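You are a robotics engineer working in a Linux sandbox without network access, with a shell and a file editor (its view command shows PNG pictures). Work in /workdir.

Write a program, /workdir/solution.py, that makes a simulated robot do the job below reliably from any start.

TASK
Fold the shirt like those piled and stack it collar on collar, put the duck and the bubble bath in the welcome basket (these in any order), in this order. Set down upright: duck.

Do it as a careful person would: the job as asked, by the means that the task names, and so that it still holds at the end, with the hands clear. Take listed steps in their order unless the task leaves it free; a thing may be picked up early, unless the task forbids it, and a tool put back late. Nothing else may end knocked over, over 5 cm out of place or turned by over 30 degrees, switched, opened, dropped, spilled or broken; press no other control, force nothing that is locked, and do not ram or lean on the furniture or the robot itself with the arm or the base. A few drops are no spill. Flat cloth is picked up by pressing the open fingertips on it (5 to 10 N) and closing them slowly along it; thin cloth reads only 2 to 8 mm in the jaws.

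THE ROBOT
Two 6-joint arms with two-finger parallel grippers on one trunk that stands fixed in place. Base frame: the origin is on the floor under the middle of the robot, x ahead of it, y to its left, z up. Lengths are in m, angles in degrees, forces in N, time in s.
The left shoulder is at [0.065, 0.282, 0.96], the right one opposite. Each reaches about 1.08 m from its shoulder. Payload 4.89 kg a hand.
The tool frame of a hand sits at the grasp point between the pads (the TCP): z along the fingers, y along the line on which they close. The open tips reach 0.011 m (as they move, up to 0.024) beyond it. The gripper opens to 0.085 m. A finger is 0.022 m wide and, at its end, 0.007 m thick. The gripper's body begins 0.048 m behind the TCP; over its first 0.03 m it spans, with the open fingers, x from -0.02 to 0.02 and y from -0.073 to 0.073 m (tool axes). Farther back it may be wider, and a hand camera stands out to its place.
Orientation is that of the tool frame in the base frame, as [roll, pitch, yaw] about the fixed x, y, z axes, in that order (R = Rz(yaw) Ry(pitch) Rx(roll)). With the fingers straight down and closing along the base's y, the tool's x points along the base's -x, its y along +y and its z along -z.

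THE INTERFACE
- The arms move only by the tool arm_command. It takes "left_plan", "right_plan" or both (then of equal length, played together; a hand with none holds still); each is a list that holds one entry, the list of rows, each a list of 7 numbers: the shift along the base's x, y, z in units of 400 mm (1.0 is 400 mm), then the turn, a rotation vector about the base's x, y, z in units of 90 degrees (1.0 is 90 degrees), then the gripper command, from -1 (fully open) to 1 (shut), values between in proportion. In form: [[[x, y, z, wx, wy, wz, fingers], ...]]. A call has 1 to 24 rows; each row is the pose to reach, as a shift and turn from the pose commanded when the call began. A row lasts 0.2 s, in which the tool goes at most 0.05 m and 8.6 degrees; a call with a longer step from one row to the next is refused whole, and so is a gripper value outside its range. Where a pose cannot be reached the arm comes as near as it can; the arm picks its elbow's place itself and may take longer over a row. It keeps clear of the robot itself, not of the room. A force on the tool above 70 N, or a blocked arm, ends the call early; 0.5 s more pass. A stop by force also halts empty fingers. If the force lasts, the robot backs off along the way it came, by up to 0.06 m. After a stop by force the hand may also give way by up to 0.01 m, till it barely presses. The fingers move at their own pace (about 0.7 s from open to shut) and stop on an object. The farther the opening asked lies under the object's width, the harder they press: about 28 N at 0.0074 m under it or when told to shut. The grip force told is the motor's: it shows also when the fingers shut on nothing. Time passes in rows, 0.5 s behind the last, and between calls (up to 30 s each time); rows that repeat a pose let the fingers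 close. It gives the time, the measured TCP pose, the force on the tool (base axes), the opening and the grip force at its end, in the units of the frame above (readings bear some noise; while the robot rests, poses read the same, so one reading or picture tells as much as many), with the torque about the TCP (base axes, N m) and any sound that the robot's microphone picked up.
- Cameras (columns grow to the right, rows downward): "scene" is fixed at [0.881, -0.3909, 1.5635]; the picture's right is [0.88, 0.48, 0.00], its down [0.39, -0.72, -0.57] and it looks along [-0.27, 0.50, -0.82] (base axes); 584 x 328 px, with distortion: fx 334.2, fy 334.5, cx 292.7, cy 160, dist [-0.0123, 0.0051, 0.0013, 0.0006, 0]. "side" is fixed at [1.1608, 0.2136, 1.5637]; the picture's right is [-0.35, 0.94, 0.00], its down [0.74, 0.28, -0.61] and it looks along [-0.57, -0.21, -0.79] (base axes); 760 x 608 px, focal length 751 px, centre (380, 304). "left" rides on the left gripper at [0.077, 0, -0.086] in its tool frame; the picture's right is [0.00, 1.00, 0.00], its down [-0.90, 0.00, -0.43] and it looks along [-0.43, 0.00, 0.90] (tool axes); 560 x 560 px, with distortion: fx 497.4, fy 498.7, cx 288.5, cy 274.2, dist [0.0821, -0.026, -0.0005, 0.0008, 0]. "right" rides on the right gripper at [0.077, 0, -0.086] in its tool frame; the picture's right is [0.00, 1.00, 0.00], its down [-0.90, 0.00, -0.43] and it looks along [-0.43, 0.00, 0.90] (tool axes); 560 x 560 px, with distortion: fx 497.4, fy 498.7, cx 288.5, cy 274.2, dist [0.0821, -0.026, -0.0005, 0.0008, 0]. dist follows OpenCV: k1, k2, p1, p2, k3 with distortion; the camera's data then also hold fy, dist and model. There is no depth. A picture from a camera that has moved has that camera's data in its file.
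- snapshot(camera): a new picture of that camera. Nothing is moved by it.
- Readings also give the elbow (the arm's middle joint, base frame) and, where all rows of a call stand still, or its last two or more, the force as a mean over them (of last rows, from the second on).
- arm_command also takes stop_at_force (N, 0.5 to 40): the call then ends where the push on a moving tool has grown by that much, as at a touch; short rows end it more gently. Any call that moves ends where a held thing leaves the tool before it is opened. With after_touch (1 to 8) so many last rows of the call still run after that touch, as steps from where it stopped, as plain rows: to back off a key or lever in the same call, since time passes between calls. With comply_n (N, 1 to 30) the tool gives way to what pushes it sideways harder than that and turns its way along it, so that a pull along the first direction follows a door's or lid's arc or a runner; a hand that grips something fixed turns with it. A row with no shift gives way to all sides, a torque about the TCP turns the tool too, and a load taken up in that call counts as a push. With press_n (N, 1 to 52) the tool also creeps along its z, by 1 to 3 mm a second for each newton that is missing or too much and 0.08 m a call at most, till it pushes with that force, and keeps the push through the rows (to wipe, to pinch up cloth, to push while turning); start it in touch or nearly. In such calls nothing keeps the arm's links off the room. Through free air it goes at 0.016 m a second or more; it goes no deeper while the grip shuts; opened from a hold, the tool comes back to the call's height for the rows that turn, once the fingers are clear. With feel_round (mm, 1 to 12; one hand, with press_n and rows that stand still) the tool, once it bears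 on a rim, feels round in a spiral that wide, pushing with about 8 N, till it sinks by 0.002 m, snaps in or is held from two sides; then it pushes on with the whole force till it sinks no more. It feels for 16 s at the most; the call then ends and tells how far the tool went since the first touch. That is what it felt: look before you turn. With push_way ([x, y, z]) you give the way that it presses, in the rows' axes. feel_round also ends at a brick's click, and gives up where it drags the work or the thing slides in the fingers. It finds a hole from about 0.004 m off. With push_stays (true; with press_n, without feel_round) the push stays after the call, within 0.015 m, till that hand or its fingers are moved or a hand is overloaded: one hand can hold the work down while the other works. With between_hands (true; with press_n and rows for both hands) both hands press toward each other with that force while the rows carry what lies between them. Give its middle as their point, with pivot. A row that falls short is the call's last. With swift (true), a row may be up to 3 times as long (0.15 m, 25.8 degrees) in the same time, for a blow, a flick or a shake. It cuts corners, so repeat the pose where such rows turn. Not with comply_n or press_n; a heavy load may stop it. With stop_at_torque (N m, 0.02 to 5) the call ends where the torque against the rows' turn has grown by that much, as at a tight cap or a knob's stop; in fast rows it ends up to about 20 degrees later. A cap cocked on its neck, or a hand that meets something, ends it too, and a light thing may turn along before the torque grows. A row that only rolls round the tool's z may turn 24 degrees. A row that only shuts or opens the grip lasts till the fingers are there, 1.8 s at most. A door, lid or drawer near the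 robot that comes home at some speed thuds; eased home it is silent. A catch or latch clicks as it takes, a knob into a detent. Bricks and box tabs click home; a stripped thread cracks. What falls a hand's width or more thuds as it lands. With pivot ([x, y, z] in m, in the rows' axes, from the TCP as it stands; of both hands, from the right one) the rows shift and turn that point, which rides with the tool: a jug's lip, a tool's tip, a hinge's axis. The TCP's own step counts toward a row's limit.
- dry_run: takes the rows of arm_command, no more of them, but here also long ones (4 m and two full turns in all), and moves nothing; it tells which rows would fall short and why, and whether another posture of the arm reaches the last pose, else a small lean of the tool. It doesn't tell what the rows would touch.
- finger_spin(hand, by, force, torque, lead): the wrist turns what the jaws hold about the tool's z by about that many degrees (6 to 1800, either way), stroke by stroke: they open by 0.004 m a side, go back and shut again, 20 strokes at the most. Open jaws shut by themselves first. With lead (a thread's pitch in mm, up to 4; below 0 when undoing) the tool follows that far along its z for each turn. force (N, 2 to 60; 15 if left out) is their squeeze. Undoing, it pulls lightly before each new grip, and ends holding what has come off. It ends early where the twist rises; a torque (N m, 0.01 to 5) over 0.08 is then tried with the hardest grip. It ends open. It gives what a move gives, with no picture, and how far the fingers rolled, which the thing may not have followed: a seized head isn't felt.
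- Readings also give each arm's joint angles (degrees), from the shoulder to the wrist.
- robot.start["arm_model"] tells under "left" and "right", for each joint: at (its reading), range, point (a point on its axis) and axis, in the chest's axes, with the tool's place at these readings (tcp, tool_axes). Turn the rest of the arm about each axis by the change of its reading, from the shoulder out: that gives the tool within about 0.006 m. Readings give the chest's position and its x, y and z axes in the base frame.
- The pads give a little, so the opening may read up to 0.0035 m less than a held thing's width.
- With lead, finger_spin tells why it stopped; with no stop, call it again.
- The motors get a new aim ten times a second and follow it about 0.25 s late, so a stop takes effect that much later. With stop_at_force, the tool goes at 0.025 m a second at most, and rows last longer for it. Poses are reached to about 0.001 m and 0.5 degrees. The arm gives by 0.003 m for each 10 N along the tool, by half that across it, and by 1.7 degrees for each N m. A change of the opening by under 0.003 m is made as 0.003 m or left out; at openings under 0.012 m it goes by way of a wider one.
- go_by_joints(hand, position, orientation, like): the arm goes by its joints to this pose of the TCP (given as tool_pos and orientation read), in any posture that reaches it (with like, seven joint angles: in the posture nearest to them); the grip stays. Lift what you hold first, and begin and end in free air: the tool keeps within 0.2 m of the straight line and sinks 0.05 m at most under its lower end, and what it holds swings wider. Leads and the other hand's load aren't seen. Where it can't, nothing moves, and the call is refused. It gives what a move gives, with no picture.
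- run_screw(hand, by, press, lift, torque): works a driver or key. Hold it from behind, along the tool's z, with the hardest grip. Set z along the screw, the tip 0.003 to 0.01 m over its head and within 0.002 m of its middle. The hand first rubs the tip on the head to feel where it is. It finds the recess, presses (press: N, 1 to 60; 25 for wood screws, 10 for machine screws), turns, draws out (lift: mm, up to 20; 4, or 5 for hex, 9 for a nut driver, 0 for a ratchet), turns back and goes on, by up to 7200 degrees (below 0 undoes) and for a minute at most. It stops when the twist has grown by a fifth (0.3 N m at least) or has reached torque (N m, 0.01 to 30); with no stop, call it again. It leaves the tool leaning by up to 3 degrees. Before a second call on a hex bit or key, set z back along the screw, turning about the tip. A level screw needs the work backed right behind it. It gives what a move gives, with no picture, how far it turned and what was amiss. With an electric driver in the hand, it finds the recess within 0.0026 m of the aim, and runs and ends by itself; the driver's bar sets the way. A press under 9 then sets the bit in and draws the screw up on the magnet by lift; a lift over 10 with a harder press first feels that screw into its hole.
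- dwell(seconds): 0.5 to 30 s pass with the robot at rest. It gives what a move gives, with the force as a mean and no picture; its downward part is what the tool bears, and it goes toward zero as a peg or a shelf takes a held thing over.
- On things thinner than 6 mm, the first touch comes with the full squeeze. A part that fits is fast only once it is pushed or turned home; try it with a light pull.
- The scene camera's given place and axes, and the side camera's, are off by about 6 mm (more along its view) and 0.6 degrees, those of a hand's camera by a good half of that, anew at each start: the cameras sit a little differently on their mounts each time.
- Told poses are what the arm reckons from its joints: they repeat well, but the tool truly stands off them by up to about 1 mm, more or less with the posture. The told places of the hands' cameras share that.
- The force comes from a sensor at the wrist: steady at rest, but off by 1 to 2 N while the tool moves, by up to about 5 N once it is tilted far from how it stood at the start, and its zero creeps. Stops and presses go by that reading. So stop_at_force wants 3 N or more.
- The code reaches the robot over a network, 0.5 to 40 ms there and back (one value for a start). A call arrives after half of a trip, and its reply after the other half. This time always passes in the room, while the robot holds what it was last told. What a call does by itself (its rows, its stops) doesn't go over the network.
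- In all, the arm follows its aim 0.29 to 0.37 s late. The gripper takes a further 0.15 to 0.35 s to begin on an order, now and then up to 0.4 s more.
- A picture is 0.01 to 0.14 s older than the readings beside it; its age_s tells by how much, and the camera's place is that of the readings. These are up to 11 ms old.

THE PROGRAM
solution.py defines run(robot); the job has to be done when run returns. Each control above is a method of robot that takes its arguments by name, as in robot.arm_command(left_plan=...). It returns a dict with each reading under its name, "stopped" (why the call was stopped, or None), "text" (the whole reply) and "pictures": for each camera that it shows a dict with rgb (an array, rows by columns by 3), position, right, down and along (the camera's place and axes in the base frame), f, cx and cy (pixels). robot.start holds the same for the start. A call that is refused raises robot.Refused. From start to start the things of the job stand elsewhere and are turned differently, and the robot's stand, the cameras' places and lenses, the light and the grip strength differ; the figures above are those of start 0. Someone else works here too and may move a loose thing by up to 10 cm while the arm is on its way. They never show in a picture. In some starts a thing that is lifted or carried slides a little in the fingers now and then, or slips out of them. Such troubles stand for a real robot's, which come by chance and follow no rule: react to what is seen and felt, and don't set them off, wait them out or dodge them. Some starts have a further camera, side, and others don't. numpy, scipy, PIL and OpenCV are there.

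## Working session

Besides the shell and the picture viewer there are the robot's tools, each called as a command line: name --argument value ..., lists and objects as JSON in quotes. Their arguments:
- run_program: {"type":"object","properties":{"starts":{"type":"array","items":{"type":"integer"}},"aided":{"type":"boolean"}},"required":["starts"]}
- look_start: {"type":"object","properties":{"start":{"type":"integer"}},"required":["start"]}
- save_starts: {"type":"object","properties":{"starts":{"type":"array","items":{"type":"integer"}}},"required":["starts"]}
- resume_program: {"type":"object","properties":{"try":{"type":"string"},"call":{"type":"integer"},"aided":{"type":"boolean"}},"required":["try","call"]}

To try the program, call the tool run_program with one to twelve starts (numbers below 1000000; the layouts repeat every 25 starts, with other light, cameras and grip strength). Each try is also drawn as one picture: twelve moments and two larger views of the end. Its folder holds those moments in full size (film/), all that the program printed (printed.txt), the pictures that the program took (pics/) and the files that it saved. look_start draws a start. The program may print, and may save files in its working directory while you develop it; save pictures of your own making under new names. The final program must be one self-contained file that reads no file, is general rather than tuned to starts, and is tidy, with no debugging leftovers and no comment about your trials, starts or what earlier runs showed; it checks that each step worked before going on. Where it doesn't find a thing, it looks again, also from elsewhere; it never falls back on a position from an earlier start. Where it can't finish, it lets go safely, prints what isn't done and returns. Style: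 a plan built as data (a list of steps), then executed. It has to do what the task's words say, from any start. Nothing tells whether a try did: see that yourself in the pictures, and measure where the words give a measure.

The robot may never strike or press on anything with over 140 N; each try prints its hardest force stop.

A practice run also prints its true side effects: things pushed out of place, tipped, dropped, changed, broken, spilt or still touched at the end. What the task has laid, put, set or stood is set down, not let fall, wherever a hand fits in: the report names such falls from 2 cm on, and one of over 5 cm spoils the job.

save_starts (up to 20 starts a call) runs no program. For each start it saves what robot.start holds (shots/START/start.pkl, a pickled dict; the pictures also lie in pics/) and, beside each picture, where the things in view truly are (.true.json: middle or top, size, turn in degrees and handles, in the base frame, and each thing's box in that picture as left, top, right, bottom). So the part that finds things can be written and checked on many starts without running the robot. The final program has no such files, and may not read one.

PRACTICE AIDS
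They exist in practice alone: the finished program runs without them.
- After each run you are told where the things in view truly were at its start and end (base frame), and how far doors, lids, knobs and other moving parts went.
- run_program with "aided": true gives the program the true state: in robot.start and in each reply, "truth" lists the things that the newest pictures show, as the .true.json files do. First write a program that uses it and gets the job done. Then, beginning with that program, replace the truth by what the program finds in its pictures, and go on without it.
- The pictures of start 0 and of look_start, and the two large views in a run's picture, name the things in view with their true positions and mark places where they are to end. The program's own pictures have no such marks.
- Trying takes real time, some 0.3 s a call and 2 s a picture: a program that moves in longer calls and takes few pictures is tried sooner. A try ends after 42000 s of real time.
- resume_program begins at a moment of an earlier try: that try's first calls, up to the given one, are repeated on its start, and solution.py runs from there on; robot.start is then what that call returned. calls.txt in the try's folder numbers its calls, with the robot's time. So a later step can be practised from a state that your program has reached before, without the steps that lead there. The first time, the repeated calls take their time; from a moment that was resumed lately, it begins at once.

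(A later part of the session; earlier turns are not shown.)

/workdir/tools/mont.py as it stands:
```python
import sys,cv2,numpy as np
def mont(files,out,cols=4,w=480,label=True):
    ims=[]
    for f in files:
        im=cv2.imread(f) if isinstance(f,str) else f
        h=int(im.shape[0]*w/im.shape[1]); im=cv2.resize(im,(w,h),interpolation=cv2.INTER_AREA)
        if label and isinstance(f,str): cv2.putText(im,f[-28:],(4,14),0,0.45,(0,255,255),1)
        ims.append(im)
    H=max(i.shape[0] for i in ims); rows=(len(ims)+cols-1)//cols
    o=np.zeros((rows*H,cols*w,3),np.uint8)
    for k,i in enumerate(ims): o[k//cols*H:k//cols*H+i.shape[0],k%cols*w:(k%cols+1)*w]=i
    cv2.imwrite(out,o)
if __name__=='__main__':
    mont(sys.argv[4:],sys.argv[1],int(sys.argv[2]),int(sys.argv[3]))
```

View /workdir/v/a.png

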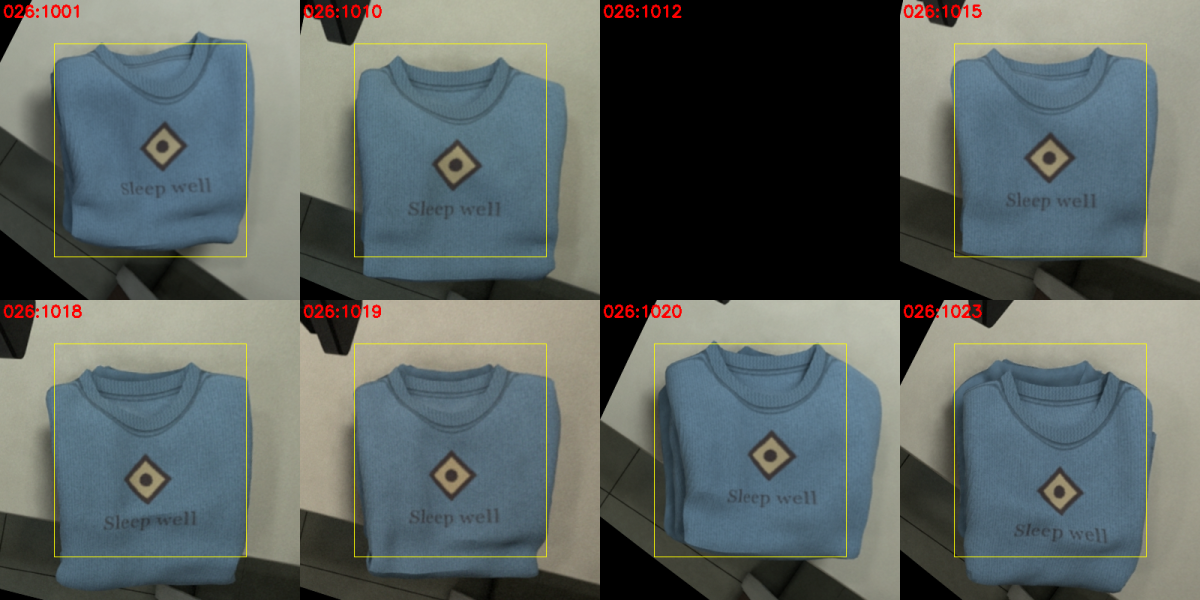

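```bash
cd /workdir && ls && wc -l src/*.py && cat src/1_base.py
```

```text
__pycache__
exp
pics
q
runs
shots
solution.py
src
start0
tools
v
  167 src/1_base.py
  197 src/2_see.py
  166 src/3_shirt.py
  205 src/4_things.py
   28 src/9_dev.py
  763 total
"""Fold the shirt onto its pile, then put the duck and the bubble bath in the basket.

Both hands lay the sides of the shirt under its body. The left arm does not reach the pile, so the
pile is slid to where both arms reach, the shirt is folded in half onto it, and the stack is slid
back to its place. Lengths are in m, angles in degrees; heights are counted from the table top.
"""
from collections import namedtuple
from contextlib import suppress

import cv2
import numpy as np
from scipy.spatial.transform import Rotation

TABLE = 0.74
UP = np.array([0., 0., 1.])
HANDS = ('left', 'right')
OPEN = 0.085
CAMERA = np.array([0.077, 0., -0.086])  # in the tool frame

PILE_HEIGHT, PILE_LENGTH, PILE_WIDTH = 0.04, 0.199, 0.18
BASKET_FLOOR, BASKET_RIM, BASKET_RADIUS = 0.007, 0.044, 0.105


class Failed(Exception):
    """A step did not work."""


# ---------------------------------------------------------------- geometry

Pose = namedtuple('Pose', 'position rotation opening', defaults=(None, None))  # None: as it is


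def unit(heading):
    return np.array([np.cos(np.radians(heading)), np.sin(np.radians(heading)), 0.])


def heading_of(vector):
    return np.degrees(np.arctan2(vector[1], vector[0]))


def wrapped(angle):
    return (angle + 180) % 360 - 180


def fingers_down(yaw=0.):
    """The hand points down, its camera looks toward the heading yaw, and it closes across that."""
    return Rotation.from_euler('xyz', [180, 0, 180 + yaw], degrees=True)


def lean(angle, heading):
    """The turn that swings downward fingertips toward a heading."""
    return Rotation.from_rotvec(np.radians(angle) * unit(heading - 90))


def camera_at(eye, rotation):
    return Pose(eye - rotation.apply(CAMERA), rotation, OPEN)


class Frame(namedtuple('Frame', 'x y yaw')):
    """A place and a heading on the table."""

    def point(self, along=0., left=0., up=0.):
        return np.array([self.x, self.y, TABLE + up]) + along * unit(self.yaw) + left * unit(self.yaw + 90)

    def moved(self, along=0., left=0., turn=0.):
        return Frame(*self.point(along, left)[:2], self.yaw + turn)

    def distance(self, other):
        return np.hypot(self.x - other.x, self.y - other.y)

    def heading_to(self, other):
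        return heading_of([other.x - self.x, other.y - self.y])


ARM_BASES = {'left': Frame(0.06, 0.42, 0.), 'right': Frame(0.06, -0.42, 0.)}


# ---------------------------------------------------------------- moving

class Arms:
    """Turns paths of poses into the rows of arm_command."""

    def __init__(self, robot):
        self.robot, self.reading = robot, robot.start
        self.aim = {hand: self.measured(hand, OPEN) for hand in HANDS}

    def measured(self, hand, opening):
        rotation = Rotation.from_euler('xyz', self.reading[hand + '_orientation'], degrees=True)
        return Pose(np.array(self.reading[hand + '_tool_pos']), rotation, opening)

    def width(self, hand):
        return self.reading[hand + '_width']

    def squeezes(self, hand):
        return self.reading[hand + '_gripper_force'] > 4

    def picture(self, hand):
        return self.robot.snapshot(camera=hand)['pictures'][hand]

    def move(self, *waypoints, stride=0.045, swing=8., slack=0.02, **options):
        """Pass through waypoints, each {hand: Pose}. Tells whether a touch that was asked for ended it."""
        rows = self.rows_through(waypoints, stride, swing)
        for first in range(0, len(rows), 24):
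            if self.play(rows[first:first + 24], slack, options):
                return True
        return False

    def rows_through(self, waypoints, stride, swing):
        rows, here = [], self.aim
        for waypoint in waypoints:
            there = {hand: Pose(*(old if new is None else new for old, new in zip(here[hand], pose)))
                     for hand, pose in waypoint.items()}
            shift = {hand: there[hand].position - here[hand].position for hand in there}
            turn = {hand: (there[hand].rotation * here[hand].rotation.inv()).as_rotvec() for hand in there}
            count = max(max(np.linalg.norm(shift[hand]) / stride, np.degrees(np.linalg.norm(turn[hand])) / swing)
                        for hand in there)
            for part in np.linspace(0, 1, int(count) + 2)[1:]:
                rows.append({hand: Pose(here[hand].position + part * shift[hand],
                                        Rotation.from_rotvec(part * turn[hand]) * here[hand].rotation,
                                        (1 - part) * here[hand].opening + part * there[hand].opening)
                             for hand in there})
            here = there
        return rows

    def play(self, rows, slack, options):
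        plans = {hand + '_plan': [[self.encode(hand, row[hand]) for row in rows]] for hand in rows[0]}
        self.reading = self.robot.arm_command(**plans, **options)
        stopped, worst = self.reading['stopped'], 0.
        for hand, pose in rows[-1].items():
            actual = self.measured(hand, pose.opening)
            miss = np.linalg.norm(actual.position - pose.position)
            self.aim[hand] = actual if stopped or 'press_n' in options or miss > 0.006 else pose
            worst = max(worst, miss)
        if stopped and 'as was asked' not in stopped:
            raise Failed(stopped)
        if not stopped and worst > slack:
            raise Failed(f'a hand fell {worst:.3f} m short of its goal')
        return bool(stopped)

    def encode(self, hand, pose):
        shift = (pose.position - self.aim[hand].position) / 0.4
        turn = (pose.rotation * self.aim[hand].rotation.inv()).as_rotvec() / (np.pi / 2)
        return [*map(float, shift), *map(float, turn), float(np.clip(1 - 2 * pose.opening / OPEN, -1, 1))]

    def grip(self, opening, *hands):
        self.move({hand: Pose(None, None, opening) for hand in hands})

    def rise(self, height, *hands):
        self.move({hand: Pose(self.aim[hand].position + height * UP) for hand in hands})

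    def touch(self, hand, lowest, force=4):
        """Go gently toward a point; tells whether something was felt on the way."""
        return self.move({hand: Pose(lowest)}, stride=0.005, stop_at_force=force)

    def pinch(self, spots, span):
        """Gather cloth between the fingers at spots, {hand: Pose on the cloth}."""
        for _ in range(3):
            self.move({hand: Pose(spot.position + 0.04 * UP, spot.rotation, span) for hand, spot in spots.items()})
            for hand, spot in spots.items():
                self.touch(hand, spot.position)
            self.move(*({hand: Pose(None, None, opening) for hand in spots} for opening in (span, span, span / 2, 0.)),
                      press_n=7, push_way=[0, 0, -1])
            if all(self.width(hand) > 0.0015 for hand in spots):
                return
            self.grip(span, *spots)
        raise Failed('the fingers did not catch the cloth')
```

```bash
cd /workdir && cat src/2_see.py
```

```text
# ---------------------------------------------------------------- seeing

def project(picture, points):
    """The pixels at which points of the base frame show."""
    local = (points - picture['position']) @ np.array([picture['right'], picture['down'], picture['along']]).T
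    x, y = (local[..., axis] / np.maximum(local[..., 2], 1e-3) for axis in (0, 1))
    k1, k2, p1, p2 = picture.get('dist', [0] * 5)[:4]
    r2 = np.minimum(x * x + y * y, 1.5)
    radial = 1 + k1 * r2 + k2 * r2 * r2
    u = x * radial + 2 * p2 * x * x + 2 * p1 * x * y + p2 * r2
    v = y * radial + 2 * p1 * y * y + 2 * p2 * x * y + p1 * r2
    return np.dstack([picture['f'] * u + picture['cx'], picture.get('fy', picture['f']) * v + picture['cy']])


def log_colours(picture):
    """Log red/green, log blue/green and log green of each pixel, with the colour cast taken out."""
    logs = np.log(cv2.GaussianBlur(np.asarray(picture['rgb'], np.float32), (0, 0), 0.8) + 4)
    colours = np.dstack([logs[..., 0] - logs[..., 1], logs[..., 2] - logs[..., 1], logs[..., 1]])
    pale = colours[(np.abs(colours[..., 0] - colours[..., 1]) < 0.3) & (np.abs(colours[..., :2]).max(-1) < 0.25)]
    return colours - np.median(pale[pale[:, 2] >= np.percentile(pale[:, 2], 70)], axis=0)


class TopView:
    """A picture redrawn as a map of a level plane: rows run along a frame, columns to its left."""

    def __init__(self, picture, frame, reach, height, cell=0.001):
        self.frame, self.cell = frame, cell
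        self.steps = cell * np.arange(-round(reach / cell), round(reach / cell) + 1)
        pixels = project(picture, frame.point(self.steps[:, None, None], self.steps[None, :, None], height))
        pixels = pixels.astype(np.float32)
        self.seen = ((pixels > 1) & (pixels < np.array(np.shape(picture['rgb'])[1::-1]) - 2)).all(-1)
        colours = cv2.remap(log_colours(picture), pixels, None, cv2.INTER_LINEAR)
        self.red, self.blue, self.light = np.moveaxis(colours, -1, 0)

    def disc(self, diameter):
        return cv2.getStructuringElement(cv2.MORPH_ELLIPSE, (int(diameter / self.cell) | 1,) * 2)

    def cleaned(self, mask, gap, speck):
        """The mask with gaps closed and specks removed, each up to that size."""
        mask = cv2.morphologyEx((mask & self.seen & (self.light > -2.2)).astype(np.uint8),
                                cv2.MORPH_CLOSE, self.disc(gap))
        return cv2.morphologyEx(mask, cv2.MORPH_OPEN, self.disc(speck))

    def cloth(self):
        return self.cleaned((self.blue - self.red > 0.27) & (self.red < -0.05), 0.003, 0.005)

    def purple(self):
        return self.cleaned((self.red > 0.08) & (self.blue > 0.28), 0.005, 0.005)

    def yellow(self):
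        return self.cleaned((self.blue + 2 * self.red < -0.7) & (self.red < 0.33) & (self.red > 0), 0.001, 0.009)

    def orange(self):
        return self.cleaned((self.red > 0.6) & (self.blue < 0), 0.001, 0.003)

    def wicker(self):
        return self.cleaned((self.red - self.blue > 0.45) & (self.red > 0.1), 0.009, 0.005)

    def outline(self, mask, least_area):
        """The rim of the largest patch as (along, left) points; None if that is too small or cut off."""
        rims = cv2.findContours(mask, cv2.RETR_EXTERNAL, cv2.CHAIN_APPROX_NONE)[0]
        rim = max(rims, key=cv2.contourArea, default=None)
        if rim is None or cv2.contourArea(rim) * self.cell ** 2 < least_area:
            return None
        return self.steps[rim[:, 0, ::-1]]

    def shows_all(self, outline):
        cells = np.round((outline - self.steps[0]) / self.cell).astype(int)
        inner = cv2.erode(self.seen.astype(np.uint8), np.ones((5, 5)), borderValue=0)
        return inner[cells[:, 0], cells[:, 1]].mean() > 0.98


Rectangle = namedtuple('Rectangle', 'centre length width')


def fit_rectangle(frame, outline):
    """The box round an outline whose sides follow it most closely."""
    def box(turn):
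        turned = outline @ np.array([unit(turn)[:2], unit(turn + 90)[:2]]).T
        low, high = turned.min(0), turned.max(0)
        misfit = np.minimum(np.minimum(turned - low, high - turned).min(1), 0.02).mean()
        return misfit, Rectangle(frame.moved(turn=turn).moved(*(low + high) / 2), *(high - low))
    return min(map(box, np.arange(-44, 45, 0.5)))[1]


def see_shirt(picture, near):
    """The open shirt as a frame at the middle of its hem, heading for the collar."""
    view = TopView(picture, near, 0.5, 0.002, cell=0.002)
    outline = view.outline(cv2.morphologyEx(view.cloth(), cv2.MORPH_OPEN, np.ones((9, 9))), 0.07)
    if outline is None:
        return None
    body = fit_rectangle(near, outline[outline[:, 0] < outline[:, 0].min() + 0.18])
    return body.centre.moved(-body.length / 2) if 0.22 < body.width < 0.36 else None


def see_table_edge(picture, hem):
    """The x of the table's front edge: where the floor gives way to the bright top."""
    view = TopView(picture, Frame(hem.x, hem.y, 0.), 0.15, 0., cell=0.002)
    rows = view.seen[:, 25:-25].all(1) & (view.steps < -0.012)
    if rows.sum() < 10:
        return None
    profile = np.median(view.light[rows, 25:-25], axis=1)
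    rise = profile[4:] - profile[:-4]
    return hem.x + view.steps[rows][2 + rise.argmax()] if rise.max() > 0.15 else None


def see_folded(picture, near, reach, height):
    """The rectangle of folded cloth that lies wholly in view."""
    view = TopView(picture, near, reach, height)
    patches = cv2.connectedComponents(view.cleaned(view.cloth() > 0, 0.001, 0.015))[1]
    middle = patches[np.ix_(*[np.abs(view.steps) < 0.06] * 2)]
    if not middle.any():
        return None
    outline = view.outline((patches == np.bincount(middle[middle > 0]).argmax()).astype(np.uint8), 0.02)
    return fit_rectangle(near, outline) if outline is not None and view.shows_all(outline) else None


def see_basket(picture, near):
    """The middle of the basket: wicker lies just inside its rim and none just outside."""
    view = TopView(picture, near, 0.36, BASKET_RIM, cell=0.002)
    offsets = view.steps[np.abs(view.steps) < BASKET_RADIUS + 0.02]
    beyond = np.hypot(*np.meshgrid(offsets, offsets)) - BASKET_RADIUS
    ring = (-np.sign(beyond) * (np.abs(beyond) < 0.016)).astype(np.float32)
    score = cv2.filter2D(view.wicker().astype(np.float32), -1, ring / (ring > 0).sum())
    if score.max() < 0.5:
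        return None
    return near.moved(*view.steps[list(np.unravel_index(score.argmax(), score.shape))])


def ellipsoid(centre, radii):
    latitudes = np.radians(np.arange(-90, 91, 22.5))
    return np.array([np.cos(a) * unit(b) + np.sin(a) * UP for a in latitudes for b in range(0, 360, 20)]) * radii + centre


def drum(radius, low, high):
    return np.array([radius * unit(angle) + z * UP for z in (low, high) for angle in range(0, 360, 20)])


# A way in which a thing can rest: its roll about its own x, the height of its origin, the height
# at which it is gripped, and the yaws of the hand from its own that suit, the best first.
Rest = namedtuple('Rest', 'roll height grip_height grip_turns')
# parts: convex point sets, each with the index of its colour (None: not looked for).
Thing = namedtuple('Thing', 'name colours parts rests length width height')
Sighting = namedtuple('Sighting', 'frame rest floor')

DUCK = Thing(
    'duck', (TopView.yellow, TopView.orange),
    [(0, ellipsoid([0, 0, 0], [0.027, 0.022, 0.016])), (0, ellipsoid([0.011, 0, 0.024], [0.0135] * 3)),
     (0, ellipsoid([-0.025, 0, 0.009], [0.006] * 3)), (1, ellipsoid([0.026, 0, 0.022], [0.006, 0.006, 0.004]))],
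    [Rest(0, 0.016, 0.031, (0, 180, 15, -165, -15, 165, 90, -90)),
     Rest(110, 0.021, 0.03, (90, -90)), Rest(-110, 0.021, 0.03, (90, -90))],
    length=0.06, width=0.045, height=0.054)
BOTTLE = Thing(
    'bubble bath', (TopView.purple,),
    [(0, drum(0.0165, -0.046, -0.034)), (None, drum(0.0168, -0.034, 0.003)), (0, drum(0.0165, 0.003, 0.021)),
     (0, drum(0.0105, 0.021, 0.046))],
    [Rest(0, 0.046, 0.06, sorted(range(-120, 121, 15), key=abs)), Rest(90, 0.017, 0.028, (90, -90))],
    length=0.034, width=0.034, height=0.092)
TOILETRIES = (DUCK, BOTTLE)


def drawing(thing, rotation, origin, eye, cell):
    """How a thing shows in a top view through its origin: a mask for each of its colours."""
    half = round(0.07 / cell)
    canvas = np.full((2 * half + 1,) * 2, 255, np.uint8)
    parts = [(colour, origin + rotation.apply(points)) for colour, points in thing.parts]
    for colour, points in sorted(parts, key=lambda part: -np.linalg.norm(part[1].mean(0) - eye)):
        flat = eye + (points - eye) * (origin[2] - eye[2]) / (points[:, 2:] - eye[2]) - origin
        hull = cv2.convexHull(np.int32(16 * (flat[:, 1::-1] / cell + half)))
        cv2.fillConvexPoly(canvas, hull, 255 if colour is None else colour, shift=4)
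    return [np.float32(canvas == colour) for colour in range(len(thing.colours))]


def see_thing(picture, thing, near, reach, basket):
    """Where and how a thing rests: the pose whose drawing best matches the colours seen."""
    view = TopView(picture, Frame(near.x, near.y, 0.), reach, 0.6 * thing.height, cell=0.002)
    outline = view.outline(thing.colours[0](view), 0.0005)
    if outline is None:
        return None
    patch = view.frame.moved(*outline.mean(0))
    floor = BASKET_FLOOR if patch.distance(basket) < BASKET_RADIUS else 0.
    best_score, best = 0.45, None
    for rest in thing.rests:
        view = TopView(picture, patch, 0.115, floor + rest.height)
        origin = patch.point(up=floor + rest.height)
        seen = [np.float32(colour(view)) for colour in thing.colours]
        for yaw in [0] if thing.length == thing.width and not rest.roll else range(0, 360, 10):
            rotation = Rotation.from_euler('xz', [rest.roll, yaw], degrees=True)
            drawn = drawing(thing, rotation, origin, np.array(picture['position']), view.cell)
            shared = sum(weight * cv2.matchTemplate(a, b, cv2.TM_CCORR) for weight, a, b in zip((1, 2), seen, drawn))
            areas = sum(weight * (a.sum() + b.sum()) for weight, a, b in zip((1, 2), seen, drawn))
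            score = 2 * shared.max() / areas
            if score > best_score:
                cells = np.array(np.unravel_index(shared.argmax(), shared.shape)) - len(shared) // 2
                best_score, best = score, Sighting(patch.moved(*cells * view.cell, turn=yaw), rest, floor)
    return best
```

```bash
cd /workdir && cat src/3_shirt.py
```

```text
# ---------------------------------------------------------------- the job

class Job:
    """What all steps share: the arms, and what has been seen so far."""

    def __init__(self, robot):
        self.arms = Arms(robot)
        self.hem = self.edge = self.strip = self.station = self.pile = self.home = self.basket = None
        self.sightings = {}

    def look(self, hand, pose, see, what):
        """What see finds in a picture from that pose, or else from places round it."""
        for offset in ([0, 0, 0], [-0.03, 0.03, 0.04], [-0.06, 0.14, 0.06], [-0.06, -0.04, 0.06], [0.04, 0.05, 0.02]):
            self.arms.move({hand: pose._replace(position=pose.position + offset)}, slack=0.1)
            found = see(self.arms.picture(hand))
            if found is not None:
                return found
        raise Failed(f'{what} is nowhere to be seen')

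    def withdraw(self, *hands):
        self.arms.move({hand: RESTING[hand] for hand in hands})

    def let_go(self):
        """Lower what is held till it rests, open the fingers and take the hands away."""
        arms = self.arms
        holding = [hand for hand in HANDS if arms.squeezes(hand)]
        if holding:
            drop = min(arms.aim[hand].position[2] for hand in holding) - TABLE - 0.02
            arms.move({hand: Pose(arms.aim[hand].position - drop * UP) for hand in holding},
                      stride=0.01, slack=1., stop_at_force=4)
            arms.grip(0.07, *holding)
        low = [hand for hand in HANDS if arms.aim[hand].position[2] < TABLE + 0.2]
        if low:
            arms.move({hand: Pose(np.append(arms.aim[hand].position[:2], TABLE + 0.2)) for hand in low}, slack=1.)


RESTING = {'left': Pose(np.array([0.5, 0.3, 1.08]), fingers_down(), OPEN),
           'right': Pose(np.array([0.5, -0.25, 1.08]), fingers_down(), OPEN)}


# ---------------------------------------------------------------- the shirt

def find_shirt(job):
    """Also settles where the folded strip and the pile will lie side by side in reach of both arms."""
    hem = Frame(0.65, -0.235, 0.)
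    job.withdraw('left')
    for _ in range(2):
        pose = Pose(np.array([0.6, hem.y, TABLE + 0.46]), lean(5, 0) * fingers_down(), OPEN)
        hem = job.look('right', pose, lambda picture: see_shirt(picture, hem.moved(0.2)), 'the shirt')
    job.hem = hem
    job.edge = job.look('right', pose, lambda picture: see_table_edge(picture, hem), "the table's edge")
    farther = job.edge - 0.6
    job.strip = Frame(hem.x - 0.01 - 0.5 * max(farther, 0), max(hem.y + 0.045, -0.228 + 0.4 * (hem.y + 0.34)), 0.)
    yaw = np.interp(job.strip.y - farther, [-0.275, -0.13], [33, 10])
    half_across = (PILE_LENGTH * unit(yaw)[1] + PILE_WIDTH * unit(yaw)[0]) / 2
    job.station = Frame(job.edge + 0.067, job.strip.y - PILE_WIDTH / 2 - 0.007 - half_across, yaw)


def fold_sides(job):
    """Lift the shirt by its left fold line and lay it down to and fro, so that both sides end under it."""
    arms, hem, goal = job.arms, job.hem, job.strip
    out_of_reach = max(ARM_BASES['right'].distance(hem.moved(P['along'], 0.09)) - 1.036, 0)
    alongs, pitches = {'left': 0.025, 'right': P['along'] - out_of_reach}, {'left': 20, 'right': P['pitch']}

    def hands(frame, left, up, roll=0., back=0.):
        rolls = {'left': roll, 'right': 0.}
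        return {hand: Pose(frame.point(alongs[hand] - back, left, up),
                           lean(rolls[hand], frame.yaw - 90) * lean(pitches[hand], frame.yaw) * fingers_down(frame.yaw))
                for hand in HANDS}

    spots = hands(hem, P['offL'], 0.005)
    spots['right'] = hands(hem, P['offR'], 0.005)['right']
    for hand in ('right', 'left'):
        arms.move({hand: Pose(spots[hand].position + [-0.01, 0, 0.17], spots[hand].rotation, 0.025)})
    arms.pinch(spots, 0.025)
    between = Frame(goal.x, (hem.y + goal.y) / 2, goal.yaw)
    arms.move(hands(between, 0.08, 0.18, 10), hands(goal, 0.05, 0.335, 20, back=0.03), stride=0.03)
    turn = hands(goal, -0.12, P['hL'], 20)
    turn['right'] = hands(goal, -0.12, P['hR'], 20)['right']
    arms.move(turn, hands(goal, -0.02, 0.125, 20), hands(goal, P['land'], 0.033, 20), stride=0.025)
    arms.grip(0.03, *HANDS)
    arms.move(hands(goal, P['land'] + 0.025, 0.08, 20, back=0.01), stride=0.02)
    arms.move(hands(goal, 0.11, 0.2, 20, back=0.05))
    job.withdraw('left')
    strip = job.look('right', Pose(goal.point(0.04, 0., 0.41), fingers_down(), OPEN),
                     lambda picture: see_folded(picture, goal.moved(0.2), 0.27, 0.008), 'the half-folded shirt')
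    TRUTH(job, 'strip', strip)
    if abs(strip.width - PILE_WIDTH) > 0.03 or strip.length < 1.8 * PILE_LENGTH:
        raise Failed('the sides did not fold under')
    job.strip = strip.centre.moved(-strip.length / 2)


def look_at_pile(job, near, height):
    """The outline of the pile, seen by a hand that leans so that its arm keeps off the wall beyond."""
    for _ in range(3):
        pose = camera_at(Frame(near.x - 0.08, near.y + 0.08, 0.).point(up=0.4),
                         lean(15, -90) * lean(-8, 0) * fingers_down())
        pile = job.look('right', pose, lambda picture: see_folded(picture, near, 0.24, height), 'the pile')
        if pile.centre.distance(near) < 0.04:
            break
        near = pile.centre
    TRUTH(job, 'pile' if height < 0.045 else 'stack', pile)
    return pile


def slide_pile(job, goal, height, lag, tolerance):
    """Press the open fingertips on the pile and slide it; they overshoot by the share by which it lags."""
    arms = job.arms

    def hand(frame, up):
        return {'right': Pose(frame.point(up=up), lean(25, frame.yaw - 90) * fingers_down(frame.yaw + 90), OPEN)}

    for _ in range(4):
        pile = job.pile
        turn = goal.yaw - pile.yaw
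        aim = Frame(*goal.point()[:2] + 0.004 * unit(pile.heading_to(goal))[:2], goal.yaw + lag * (turn + 6 * np.sign(turn)))
        arms.move(hand(pile, height + 0.1), hand(pile, height + 0.035))
        if not arms.touch('right', pile.point(up=height - 0.025), force=3):
            raise Failed('the pile was not felt')
        up = arms.aim['right'].position[2] - TABLE
        arms.move(*[hand(pile, up)] * 4, hand(aim, up), stride=0.02, swing=4, slack=0.04, press_n=P['press'], push_way=[0, 0, -1])
        arms.rise(0.08, 'right')
        LOG('aim', aim=aim, goal=goal)
        job.pile = look_at_pile(job, goal, height - 0.01).centre
        if job.pile.distance(goal) < tolerance[0] and abs(job.pile.yaw - goal.yaw) < tolerance[1]:
            return
    raise Failed('the pile does not slide into place')


def fetch_pile(job):
    job.pile = job.home = look_at_pile(job, Frame(job.edge + 0.19, job.hem.y - 0.325, 0.), PILE_HEIGHT - 0.01).centre
    slide_pile(job, job.station, PILE_HEIGHT, 0.2, (0.009, 3.1))


def fold_onto_pile(job):
    """Lift the strip by its middle, so that it hangs folded, and lay it on the pile, collar end first."""
    arms, pile = job.arms, job.pile
    middle = job.strip.moved(P['m'])

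    def hands(frame, along, up, pitch=0., part=1., spread=P['spread']):
        sides, rolls = {'left': 1, 'right': -1}, {'left': P['roll'] + part * (P['roll2'] - P['roll']), 'right': P['rr'] * part}
        return {hand: Pose(frame.point(along, sides[hand] * (P['g'] + spread), up),
                           lean(pitch, frame.yaw) * lean(rolls[hand], frame.yaw - 90) * fingers_down(frame.yaw + 90))
                for hand in HANDS}

    arms.move(hands(middle, -0.06, 0.2, part=0, spread=0.04), hands(middle, -0.01, 0.12, part=0))
    arms.pinch(hands(middle, 0., 0.01, part=0, spread=0.), P['w'])
    LOG('w', w=[arms.width(hand) for hand in HANDS])
    arc = [hands(pile, 0.095 - (0.095 - P['end']) * np.sin(angle), PILE_HEIGHT + 0.025 + 0.145 * np.cos(angle), P['ep'] * angle / (np.pi / 2))
           for angle in np.linspace(0, np.pi / 2, 5)]
    arms.move(hands(middle, 0., 0.12, part=0.5), hands(middle, -0.02, 0.26), hands(pile, 0.105, 0.26), *arc,
              stride=P['st'], swing=P['st'] * 170, swift=P['st'] > 0.05)
    LOG('f', f=[arms.reading[hand + '_ft_force'] for hand in HANDS])
    arms.grip(0.035, *HANDS)
    arms.move(hands(pile, -0.115, PILE_HEIGHT + 0.065, 30, spread=0.01), hands(pile, -0.11, 0.22, 25, spread=0.01), stride=0.03)
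    job.withdraw('left')
    stack = look_at_pile(job, pile, PILE_HEIGHT + 0.015)
    if stack.length > PILE_LENGTH + 0.04 or stack.width > PILE_WIDTH + 0.04:
        raise Failed('the shirt does not lie square on the pile')


def return_pile(job):
    slide_pile(job, job.home, PILE_HEIGHT + 0.02, 0., (0.025, 12))
    job.withdraw('right')
```

```bash
cd /workdir && cat src/4_things.py src/9_dev.py; cat tools/q.sh; cat tools/rep.py
```

```text
# ---------------------------------------------------------------- the duck and the bubble bath

def survey(job):
    """Find the basket, the duck and the bubble bath, which are to the left of the shirt."""
    near = Frame(job.edge + 0.2, job.hem.y + 0.36, 0.)
    pose = Pose(near.point(-0.145, 0., 0.41), fingers_down(), OPEN)
    job.basket = job.look('left', pose, lambda picture: see_basket(picture, near), 'the basket')
    for thing in TOILETRIES:
        job.sightings[thing.name] = job.look(
            'left', pose, lambda picture: see_thing(picture, thing, near, 0.4, job.basket), 'the ' + thing.name)
    print('survey', [(np.round(s.frame, 3).tolist(), s.rest.roll, s.floor) for s in job.sightings.values()])


def hand_for(place):
    left, right = (ARM_BASES[hand].distance(place) for hand in HANDS)
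    return 'right' if left > max(right, 0.87) else 'left'


def holding(place, up, pitch=15.):
    return Pose(place.point(up=up), lean(pitch, place.yaw) * fingers_down(place.yaw))


def width_in_jaws(thing, turn):
    return np.hypot(*unit(turn)[:2] * [thing.width, thing.length])


def hand_outline(opening):
    """Points round the fingers, the body and the camera, in the tool frame."""
    fingers = [[x, side * (opening / 2 + out), z] for x in (-0.013, 0.013) for side in (-1, 1)
               for out, z in ((0.007, 0.02), (0.015, -0.015), (0.024, -0.03), (0.03, -0.05))]
    return np.array([*fingers, *drum(0.0375, -0.078, -0.1), [0.066, 0, -0.1], [0.1, 0, -0.1]])


def room(job, thing, place, turn=0.):
    """How far a thing at a place, and the hand round it, stay from the other thing and from the basket's wall."""
    other = next(each for each in TOILETRIES if each is not thing)
    seen = job.sightings[other.name]
    radius, height = (other.height / 2, other.width) if seen.rest.roll else (other.length / 2, other.height)
    pose = holding(place, job.sightings[thing.name].rest.grip_height)
    points = pose.position + pose.rotation.apply(hand_outline(width_in_jaws(thing, turn) + 0.02))

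    def clearance(centre, inner, outer, top):
        distance = np.hypot(*(points - centre.point())[:, :2].T)
        aside, above = np.maximum(distance - outer, inner - distance), points[:, 2] - TABLE - top
        return np.maximum(aside, above).min()

    return min(0.02, place.distance(seen.frame) - thing.length / 2 - radius + 0.005,
               clearance(seen.frame, -1., radius, height),
               clearance(job.basket, BASKET_RADIUS - 0.02, BASKET_RADIUS, BASKET_RIM + 0.01))


def best_place(hand, places, rooms):
    """Of places with a yaw for the hand, the one with the most room that suits the arm, and that room."""
    askew = np.abs([wrapped(place.yaw - ARM_BASES[hand].heading_to(place)) for place in places])
    best = np.argmax(rooms - np.linspace(0, 0.004, len(places)) - 0.00002 * askew - (askew > 105))
    return places[best], rooms[best]


def best_grip(job, thing):
    """A thing is gripped by its ends only where there is no room beside it."""
    frame, rest, _ = job.sightings[thing.name]
    rooms = [room(job, thing, frame.moved(turn=turn), turn) - 1.2 * (width_in_jaws(thing, turn) - thing.width)
             for turn in rest.grip_turns]
    return best_place(hand_for(frame), [frame.moved(turn=turn) for turn in rest.grip_turns], rooms)


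def look_closely(job, hand, thing, grip):
    """Hover over a thing and see it anew. The grip is shifted to suit, unless the thing has been moved."""
    before = job.sightings[thing.name].frame
    job.arms.move({hand: holding(grip, 0.19)._replace(opening=0.07)}, slack=0.06)
    seen = see_thing(job.arms.picture(hand), thing, before, 0.1, job.basket)
    if seen is None or seen.frame.distance(before) > 0.02:
        raise Failed(f'the {thing.name} is no longer there')
    return Frame(seen.frame.x, seen.frame.y, grip.yaw)


def grasp(job, hand, pose, width):
    arms = job.arms
    arms.move({hand: Pose(pose.position + 0.06 * UP, pose.rotation, width + 0.022)})
    if arms.touch(hand, pose.position) and arms.aim[hand].position[2] > pose.position[2] + 0.008:
        raise Failed('something is under the fingers')
    arms.grip(width - 0.007, hand)
    if not arms.squeezes(hand) or arms.width(hand) > width + 0.008:
        raise Failed('the grasp missed')


def set_down(job, hand, pose):
    arms = job.arms
    arms.move({hand: pose._replace(position=pose.position + 0.03 * UP)})
    if not arms.squeezes(hand):
        raise Failed('it slipped out of the fingers')
    arms.touch(hand, pose.position - 0.008 * UP, force=3)
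    arms.grip(min(arms.width(hand) + 0.018, OPEN), hand)
    arms.rise(0.12, hand)


def carry(job, thing, places, floor=0.):
    """Take a thing as it rests to the best of some places."""
    arms, seen = job.arms, job.sightings[thing.name]
    hand, height = hand_for(seen.frame), seen.rest.grip_height
    if hand == 'right':
        job.withdraw('left')
    grip = look_closely(job, hand, thing, best_grip(job, thing)[0])
    turn = grip.yaw - seen.frame.yaw
    grasp(job, hand, holding(grip, seen.floor + height), width_in_jaws(thing, turn))
    place = best_place(hand, places, [room(job, thing, place, turn) for place in places])[0]
    arms.move({hand: holding(grip, height + 0.115)}, {hand: holding(place, height + 0.115)}, stride=0.035, slack=0.06)
    set_down(job, hand, holding(place, floor + height))


def stand_up(job, thing):
    """Take a lying thing with the hand leaning over its head, and swing the hand through a right angle."""
    arms, seen = job.arms, job.sightings[thing.name]
    turn = 90 if abs(wrapped(seen.frame.yaw - ARM_BASES['left'].heading_to(seen.frame))) < 90 else -90
    grip = look_closely(job, 'left', thing, seen.frame.moved(turn=turn))
    head = -np.sign(seen.rest.roll * turn)
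    offset = seen.rest.grip_height - seen.rest.height
    grip = grip.moved(head * offset)
    grasp(job, 'left', holding(grip, seen.rest.grip_height, -45 * head), thing.length)
    arms.move({'left': holding(grip, 0.09, -45 * head)}, {'left': holding(grip, 0.09, 45 * head)})
    set_down(job, 'left', holding(grip, thing.rests[0].height + offset, 45 * head))


def facing(place, hand, turns):
    return [Frame(place.x, place.y, ARM_BASES[hand].heading_to(place) + turn) for turn in turns]


def keep_at(job, pending, handle):
    """Look, handle one of the things that are pending, and look again, till none is left."""
    for _ in range(12):
        survey(job)
        things = [thing for thing in TOILETRIES if pending(thing, job.sightings[thing.name])]
        if not things:
            return
        thing = max(things, key=lambda each: min(best_grip(job, each)[1], 0.012) - bool(job.sightings[each.name].rest.roll))
        try:
            handle(thing, job.sightings[thing.name])
        except Failed as trouble:
            print(f'Another go at the {thing.name}: {trouble}.')
            job.let_go()
        job.withdraw('right')
    raise Failed(f'the {thing.name} is not in its place')


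def make_room(job):
    """Set what stands where the shirt and the hands will pass aside, in front of the basket."""
    clear = job.strip.y + 0.215

    def set_aside(thing, seen):
        spots = [Frame(job.edge + inward, y, 0.)
                 for y in np.linspace(clear + 0.045, job.basket.y + 0.09, 7) for inward in (0.07, 0.05, 0.09)]
        hand = hand_for(seen.frame)
        carry(job, thing, [place for spot in spots if ARM_BASES[hand].distance(spot) < 0.9
                           for place in facing(spot, hand, range(-90, 91, 30))])

    keep_at(job, lambda thing, seen: seen.frame.y - thing.length / 2 < clear, set_aside)


def fill_basket(job):
    """The low duck goes to the near side, the tall bottle beyond it; what lies on its side is stood up first."""
    def put_in(thing, seen):
        free = Frame(job.edge + 0.08, job.basket.y - 0.16, 0.)
        hand, outward = hand_for(seen.frame), ARM_BASES['left'].heading_to(job.basket)
        if hand == 'left' and not seen.rest.roll:
            bearings = outward + np.array([0, 30, -30, 60, -60, 90, -90, 120, -120, 180]) + (210 if thing is DUCK else 50)
            spots = [Frame(job.basket.x, job.basket.y, bearing).moved(0.03 if thing is DUCK else 0.044)
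                     for bearing in bearings]
            carry(job, thing, [place for spot in spots for place in facing(spot, hand, range(-60, 61, 15))], BASKET_FLOOR)
        elif seen.frame.distance(free) > 0.03:
            carry(job, thing, facing(free, 'left', (90, -90)))
        else:
            stand_up(job, thing)

    keep_at(job, lambda thing, seen: not seen.floor or seen.rest.roll, put_in)
    job.withdraw(*HANDS)


# ---------------------------------------------------------------- the plan

PLAN = [
    ('find the shirt', find_shirt),
    ('make room beside the shirt', make_room),
    ('fold the sides of the shirt under', fold_sides),
    ('slide the pile within reach of both hands', fetch_pile),
    ('fold the shirt onto the pile, collar on collar', fold_onto_pile),
    ('slide the stack back to its place', return_pile),
    ('stand the duck and the bubble bath in the basket', fill_basket),
]


def run(robot):
    job = Job(robot)
    for number, (name, step) in enumerate(PLAN):
        try:
            step(job)
        except (Failed, robot.Refused) as trouble:
            print(f'Could not {name}: {trouble}.')
            print('Not done: ' + '; '.join(name for name, _ in PLAN[number:]) + '.')
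            with suppress(Failed, robot.Refused):
                job.let_go()
                job.withdraw(*HANDS)
            return
    print('The shirt is on its pile; the duck and the bubble bath stand in the basket.')

import json, os, glob
P = dict(along=0.355, pitch=38, offL=0.086, offR=0.083, hL=0.2, hR=0.208, land=0.08, m=0.185, g=0.068, roll=30, roll2=46, rr=5, w=0.05, spread=0.002,
         end=-0.088, ep=35, st=0.045, press=6, steps=5)
def LOG(tag, **k):
    if DEV: open('log.jsonl', 'a').write(json.dumps(dict(tag=tag, **k), default=lambda v: np.asarray(v).tolist()) + '\n')
DEV = False
def TRUTH(job, tag, R):
    if not DEV: return
    r = job.arms.robot.snapshot(camera='right'); T = r.get('truth', []); p = r['pictures']['right']
    slabs = sorted([t for t in T if t['name'].startswith('folded')], key=lambda t: -t['centre'][2])
    LOG(tag, seen=[*R.centre, R.length, R.width], slabs=[[*t['centre'][:2], t['yaw'] + 90] for t in slabs], shirt=[t for t in T if t['name'] == 'blue sleep shirt'])
    if tag == 'pile': return
    F, reach, h, box = (R.centre, 0.21, 0.01, (0.195, 0.09)) if tag == 'strip' else (getattr(job, 'F', R.centre), 0.14, 0.055, (0.0995, 0.09))
    if tag == 'stack' and slabs: F = Frame(*slabs[0]['centre'][:2], slabs[0]['yaw'] + 90)
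    st = np.linspace(reach, -reach, 400); im = cv2.remap(np.asarray(p['rgb']), project(p, F.point(st[:, None, None], st[None, :, None], h)).astype(np.float32), None, 1)
    im = np.clip(im * (170 / np.percentile(im, 90)), 0, 255).astype(np.uint8)[:, :, ::-1].copy(); a, l = (int(200 * b / reach) for b in box)
    cv2.rectangle(im, (200 - l, 200 - a), (200 + l, 200 + a), (0, 255, 255), 1); cv2.imwrite(f'dev_{tag}{len(glob.glob(f"dev_{tag}*"))}.png', im)
_run = run
def run(robot):
    global DEV
    DEV = True; v = {}
    for f in sorted(glob.glob('/workdir/q/*.todo')):
        try: os.rename(f, f[:-5] + '.done')
        except OSError: continue
        v = eval(open(f[:-5] + '.done').read()); break
    P.update(v); LOG('P', v=v); del PLAN[P['steps']:]
    _run(robot)
#!/bin/bash
rm -f /workdir/q/*; i=10; for v in "$@"; do echo "dict($v)" > /workdir/q/$i.todo; i=$((i+1)); done
import sys,glob,json,os; sys.path.insert(0,'/workdir/tools')
import numpy as np,cv2
from mont import mont
def loc(F,p): d=np.array(p[:2])-F[:2]; c,s=np.cos(np.radians(F[2])),np.sin(np.radians(F[2])); return np.array([c*d[0]+s*d[1],-s*d[0]+c*d[1]])*1000
fmt=lambda v:'%d,%d'%tuple(np.round(v))
mode=sys.argv[1]; ims=[]
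for r in sorted(sum([glob.glob(f'runs/{a}*') for a in sys.argv[2:]],[])):
    if not os.path.exists(r+'/log.jsonl'): print(r,'no log'); continue
    Lg=[json.loads(l) for l in open(r+'/log.jsonl')]; g=lambda t:[e for e in Lg if e['tag']==t]; o=[r[5:].replace('_start',':'),str(g('P')[0]['v']).replace("'",'').replace(' ','')]
    if 'p' in mode:
        for e in Lg:
            if e['tag']=='aim': o.append('>(%.3f %.3f %.0f/%.0f)'%(*e['aim'],e['goal'][2]))
            if e['tag'] in('pile','stack'): S=e['slabs']; o.append('(%.3f %.3f %.0f)'%tuple(e['seen'][:3])+('b'+fmt(loc(S[0],S[1])) if len(S)>1 else ''))
    if 'n' in mode:
        for e in g('strip')[-1:]: o.append('strip %.0f'%(1000*e['seen'][4]))
        for e in g('w')[-1:]: o.append('w'+fmt(np.array(e['w'])*1000))
        for e in g('stack')[-1:]:
            o.append('seen %.0fx%.0f'%(1000*e['seen'][3],1000*e['seen'][4]))
            if e['slabs'] and e['shirt']:
                F=e['slabs'][0]; t=e['shirt'][0]; C=sorted([loc(F,c) for c in t['corners']],key=lambda c:(c[0]<0,c[1]<0)); H=[loc(F,c) for c in t['own_corners']]
                o+=['C',*map(fmt,C),'neck',fmt(loc(F,t['neck'])),'hem',fmt(H[0]),fmt(H[1]),'top %.0f'%(1000*t['top_z']-780)]
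    txt=open(r+'/printed.txt').read(); o+=[l for l in txt.splitlines() if l.startswith(('Could','Another','Traceback'))]
    print(*o)
    for tag in ('strip',)*('s' in mode)+('stack',)*('i' in mode):
        f=sorted(glob.glob(r+f'/dev_{tag}*.png')); 
        for x in (f if 'a' in mode and tag=='stack' else f[-1:]) or [None]:
            im=cv2.imread(x) if x else np.zeros((400,400,3),np.uint8); cv2.putText(im,o[0],(4,22),0,0.7,(0,0,255),2); ims.append(im)
if ims: mont(ims,'v/a.png',4 if len(ims)<=8 else 6,300 if len(ims)<=8 else 250)
```

```bash
cd /workdir && python3 tools/rep.py pni 026; ls runs | tail -20; ls runs/026_start1018 runs/026_start1018/pics | head -80
```

```text
026:1001 {roll:30,roll2:46,spread:-0.002} (0.791 -0.654 8)b7,-3 >(0.716 -0.451 39/33) (0.724 -0.465 27)b6,-6 >(0.715 -0.451 35/33) (0.717 -0.454 33)b3,-9 (0.721 -0.456 40)b3,-12 strip 177 w6,8 seen 198x189 C 81,87 99,-87 -88,66 -82,-83 neck 91,-4 hem 80,74 78,-54 top 37
026:1010 {st:0.1} (0.751 -0.631 18)b6,-3 >(0.657 -0.425 23/22) (0.660 -0.434 19)b7,-4 (0.659 -0.442 19)b6,-3 strip 174 w8,7 seen 207x197 C 79,82 66,-108 -109,81 -113,-88 neck 83,-2 hem 35,22 45,-67 top 35
026:1012 {} Could not fold the sides of the shirt under: stopped in row 5 (left hand): the held thing left the tool; the commanded pose is now the measured one.
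026:1015 {g:0.076} (0.831 -0.544 0)b7,-6 >(0.711 -0.360 25/20) (0.716 -0.368 18)b6,-3 (0.715 -0.373 20)b6,-3 strip 172 w7,6 seen 196x192 C 81,88 76,-91 -93,83 -98,-84 neck 84,3 hem 59,31 65,-51 top 37
026:1018 {w:0.075,g:0.076} (0.763 -0.511 0)b6,-6 >(0.657 -0.349 15/11) (0.663 -0.357 9)b7,-4 (0.651 -0.362 13)b7,-4 strip 175 w7,8 seen 209x190 C 64,91 69,-89 -122,80 -118,-87 neck 73,5 hem 42,49 40,-56 top 34
026:1019 {} (0.765 -0.509 0)b7,-6 >(0.664 -0.351 16/13) (0.669 -0.356 13)b7,-4 (0.667 -0.361 14)b7,-4 strip 170 w7,6 seen 199x192 C 59,92 66,-94 -114,77 -117,-83 neck 71,0 hem 36,45 39,-62 top 38
026:1020 {st:0.1,g:0.076} (0.763 -0.683 0)b7,-6 >(0.665 -0.447 32/26) (0.679 -0.462 26)b17,-36 >(0.664 -0.448 26/26) (0.666 -0.452 26)b17,-38 (0.662 -0.447 33)b14,-40 strip 170 w8,8 seen 199x208 C 80,80 65,-128 -86,68 -98,-94 neck 93,-16 hem 63,34 64,-79 top 40
026:1023 {w:0.075} (0.858 -0.634 -18)b3,-7 >(0.710 -0.430 40/30) (0.724 -0.435 28)b6,-6 >(0.708 -0.432 31/30) (0.709 -0.431 30)b6,-8 (0.705 -0.434 32)b3,-10 strip 170 w8,8 seen 213x190 C 54,79 45,-99 -116,75 -128,-78 neck 65,-12 hem 43,37 31,-57 top 36
022_start9
023_start16
023_start4
023_start5
023_start6
023_start7
023_start8
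024_start0
024_start16
024_start2
024_start21
025_start2
026_start1001
026_start1010
026_start1012
026_start1015
026_start1018
026_start1019
026_start1020
026_start1023
runs/026_start1018:
calls.txt
dev_stack0.png
dev_strip0.png
film
film.png
log.jsonl
pics
printed.txt
solution.py

runs/026_start1018/pics:
000_left.json
000_left.png
000_right.json
000_right.png
000_scene.json
000_scene.png
000_side.json
000_side.png
003_right.json
003_right.png
005_right.json
005_right.png
007_right.json
007_right.png
010_left.json
010_left.png
012_left.json
012_left.png
014_left.json
014_left.png
033_right.json
033_right.png
034_right.json
034_right.png
037_right.json
037_right.png
038_right.json
038_right.png
046_right.json
046_right.png
047_right.json
047_right.png
062_right.json
062_right.png
063_right.json
063_right.png
```

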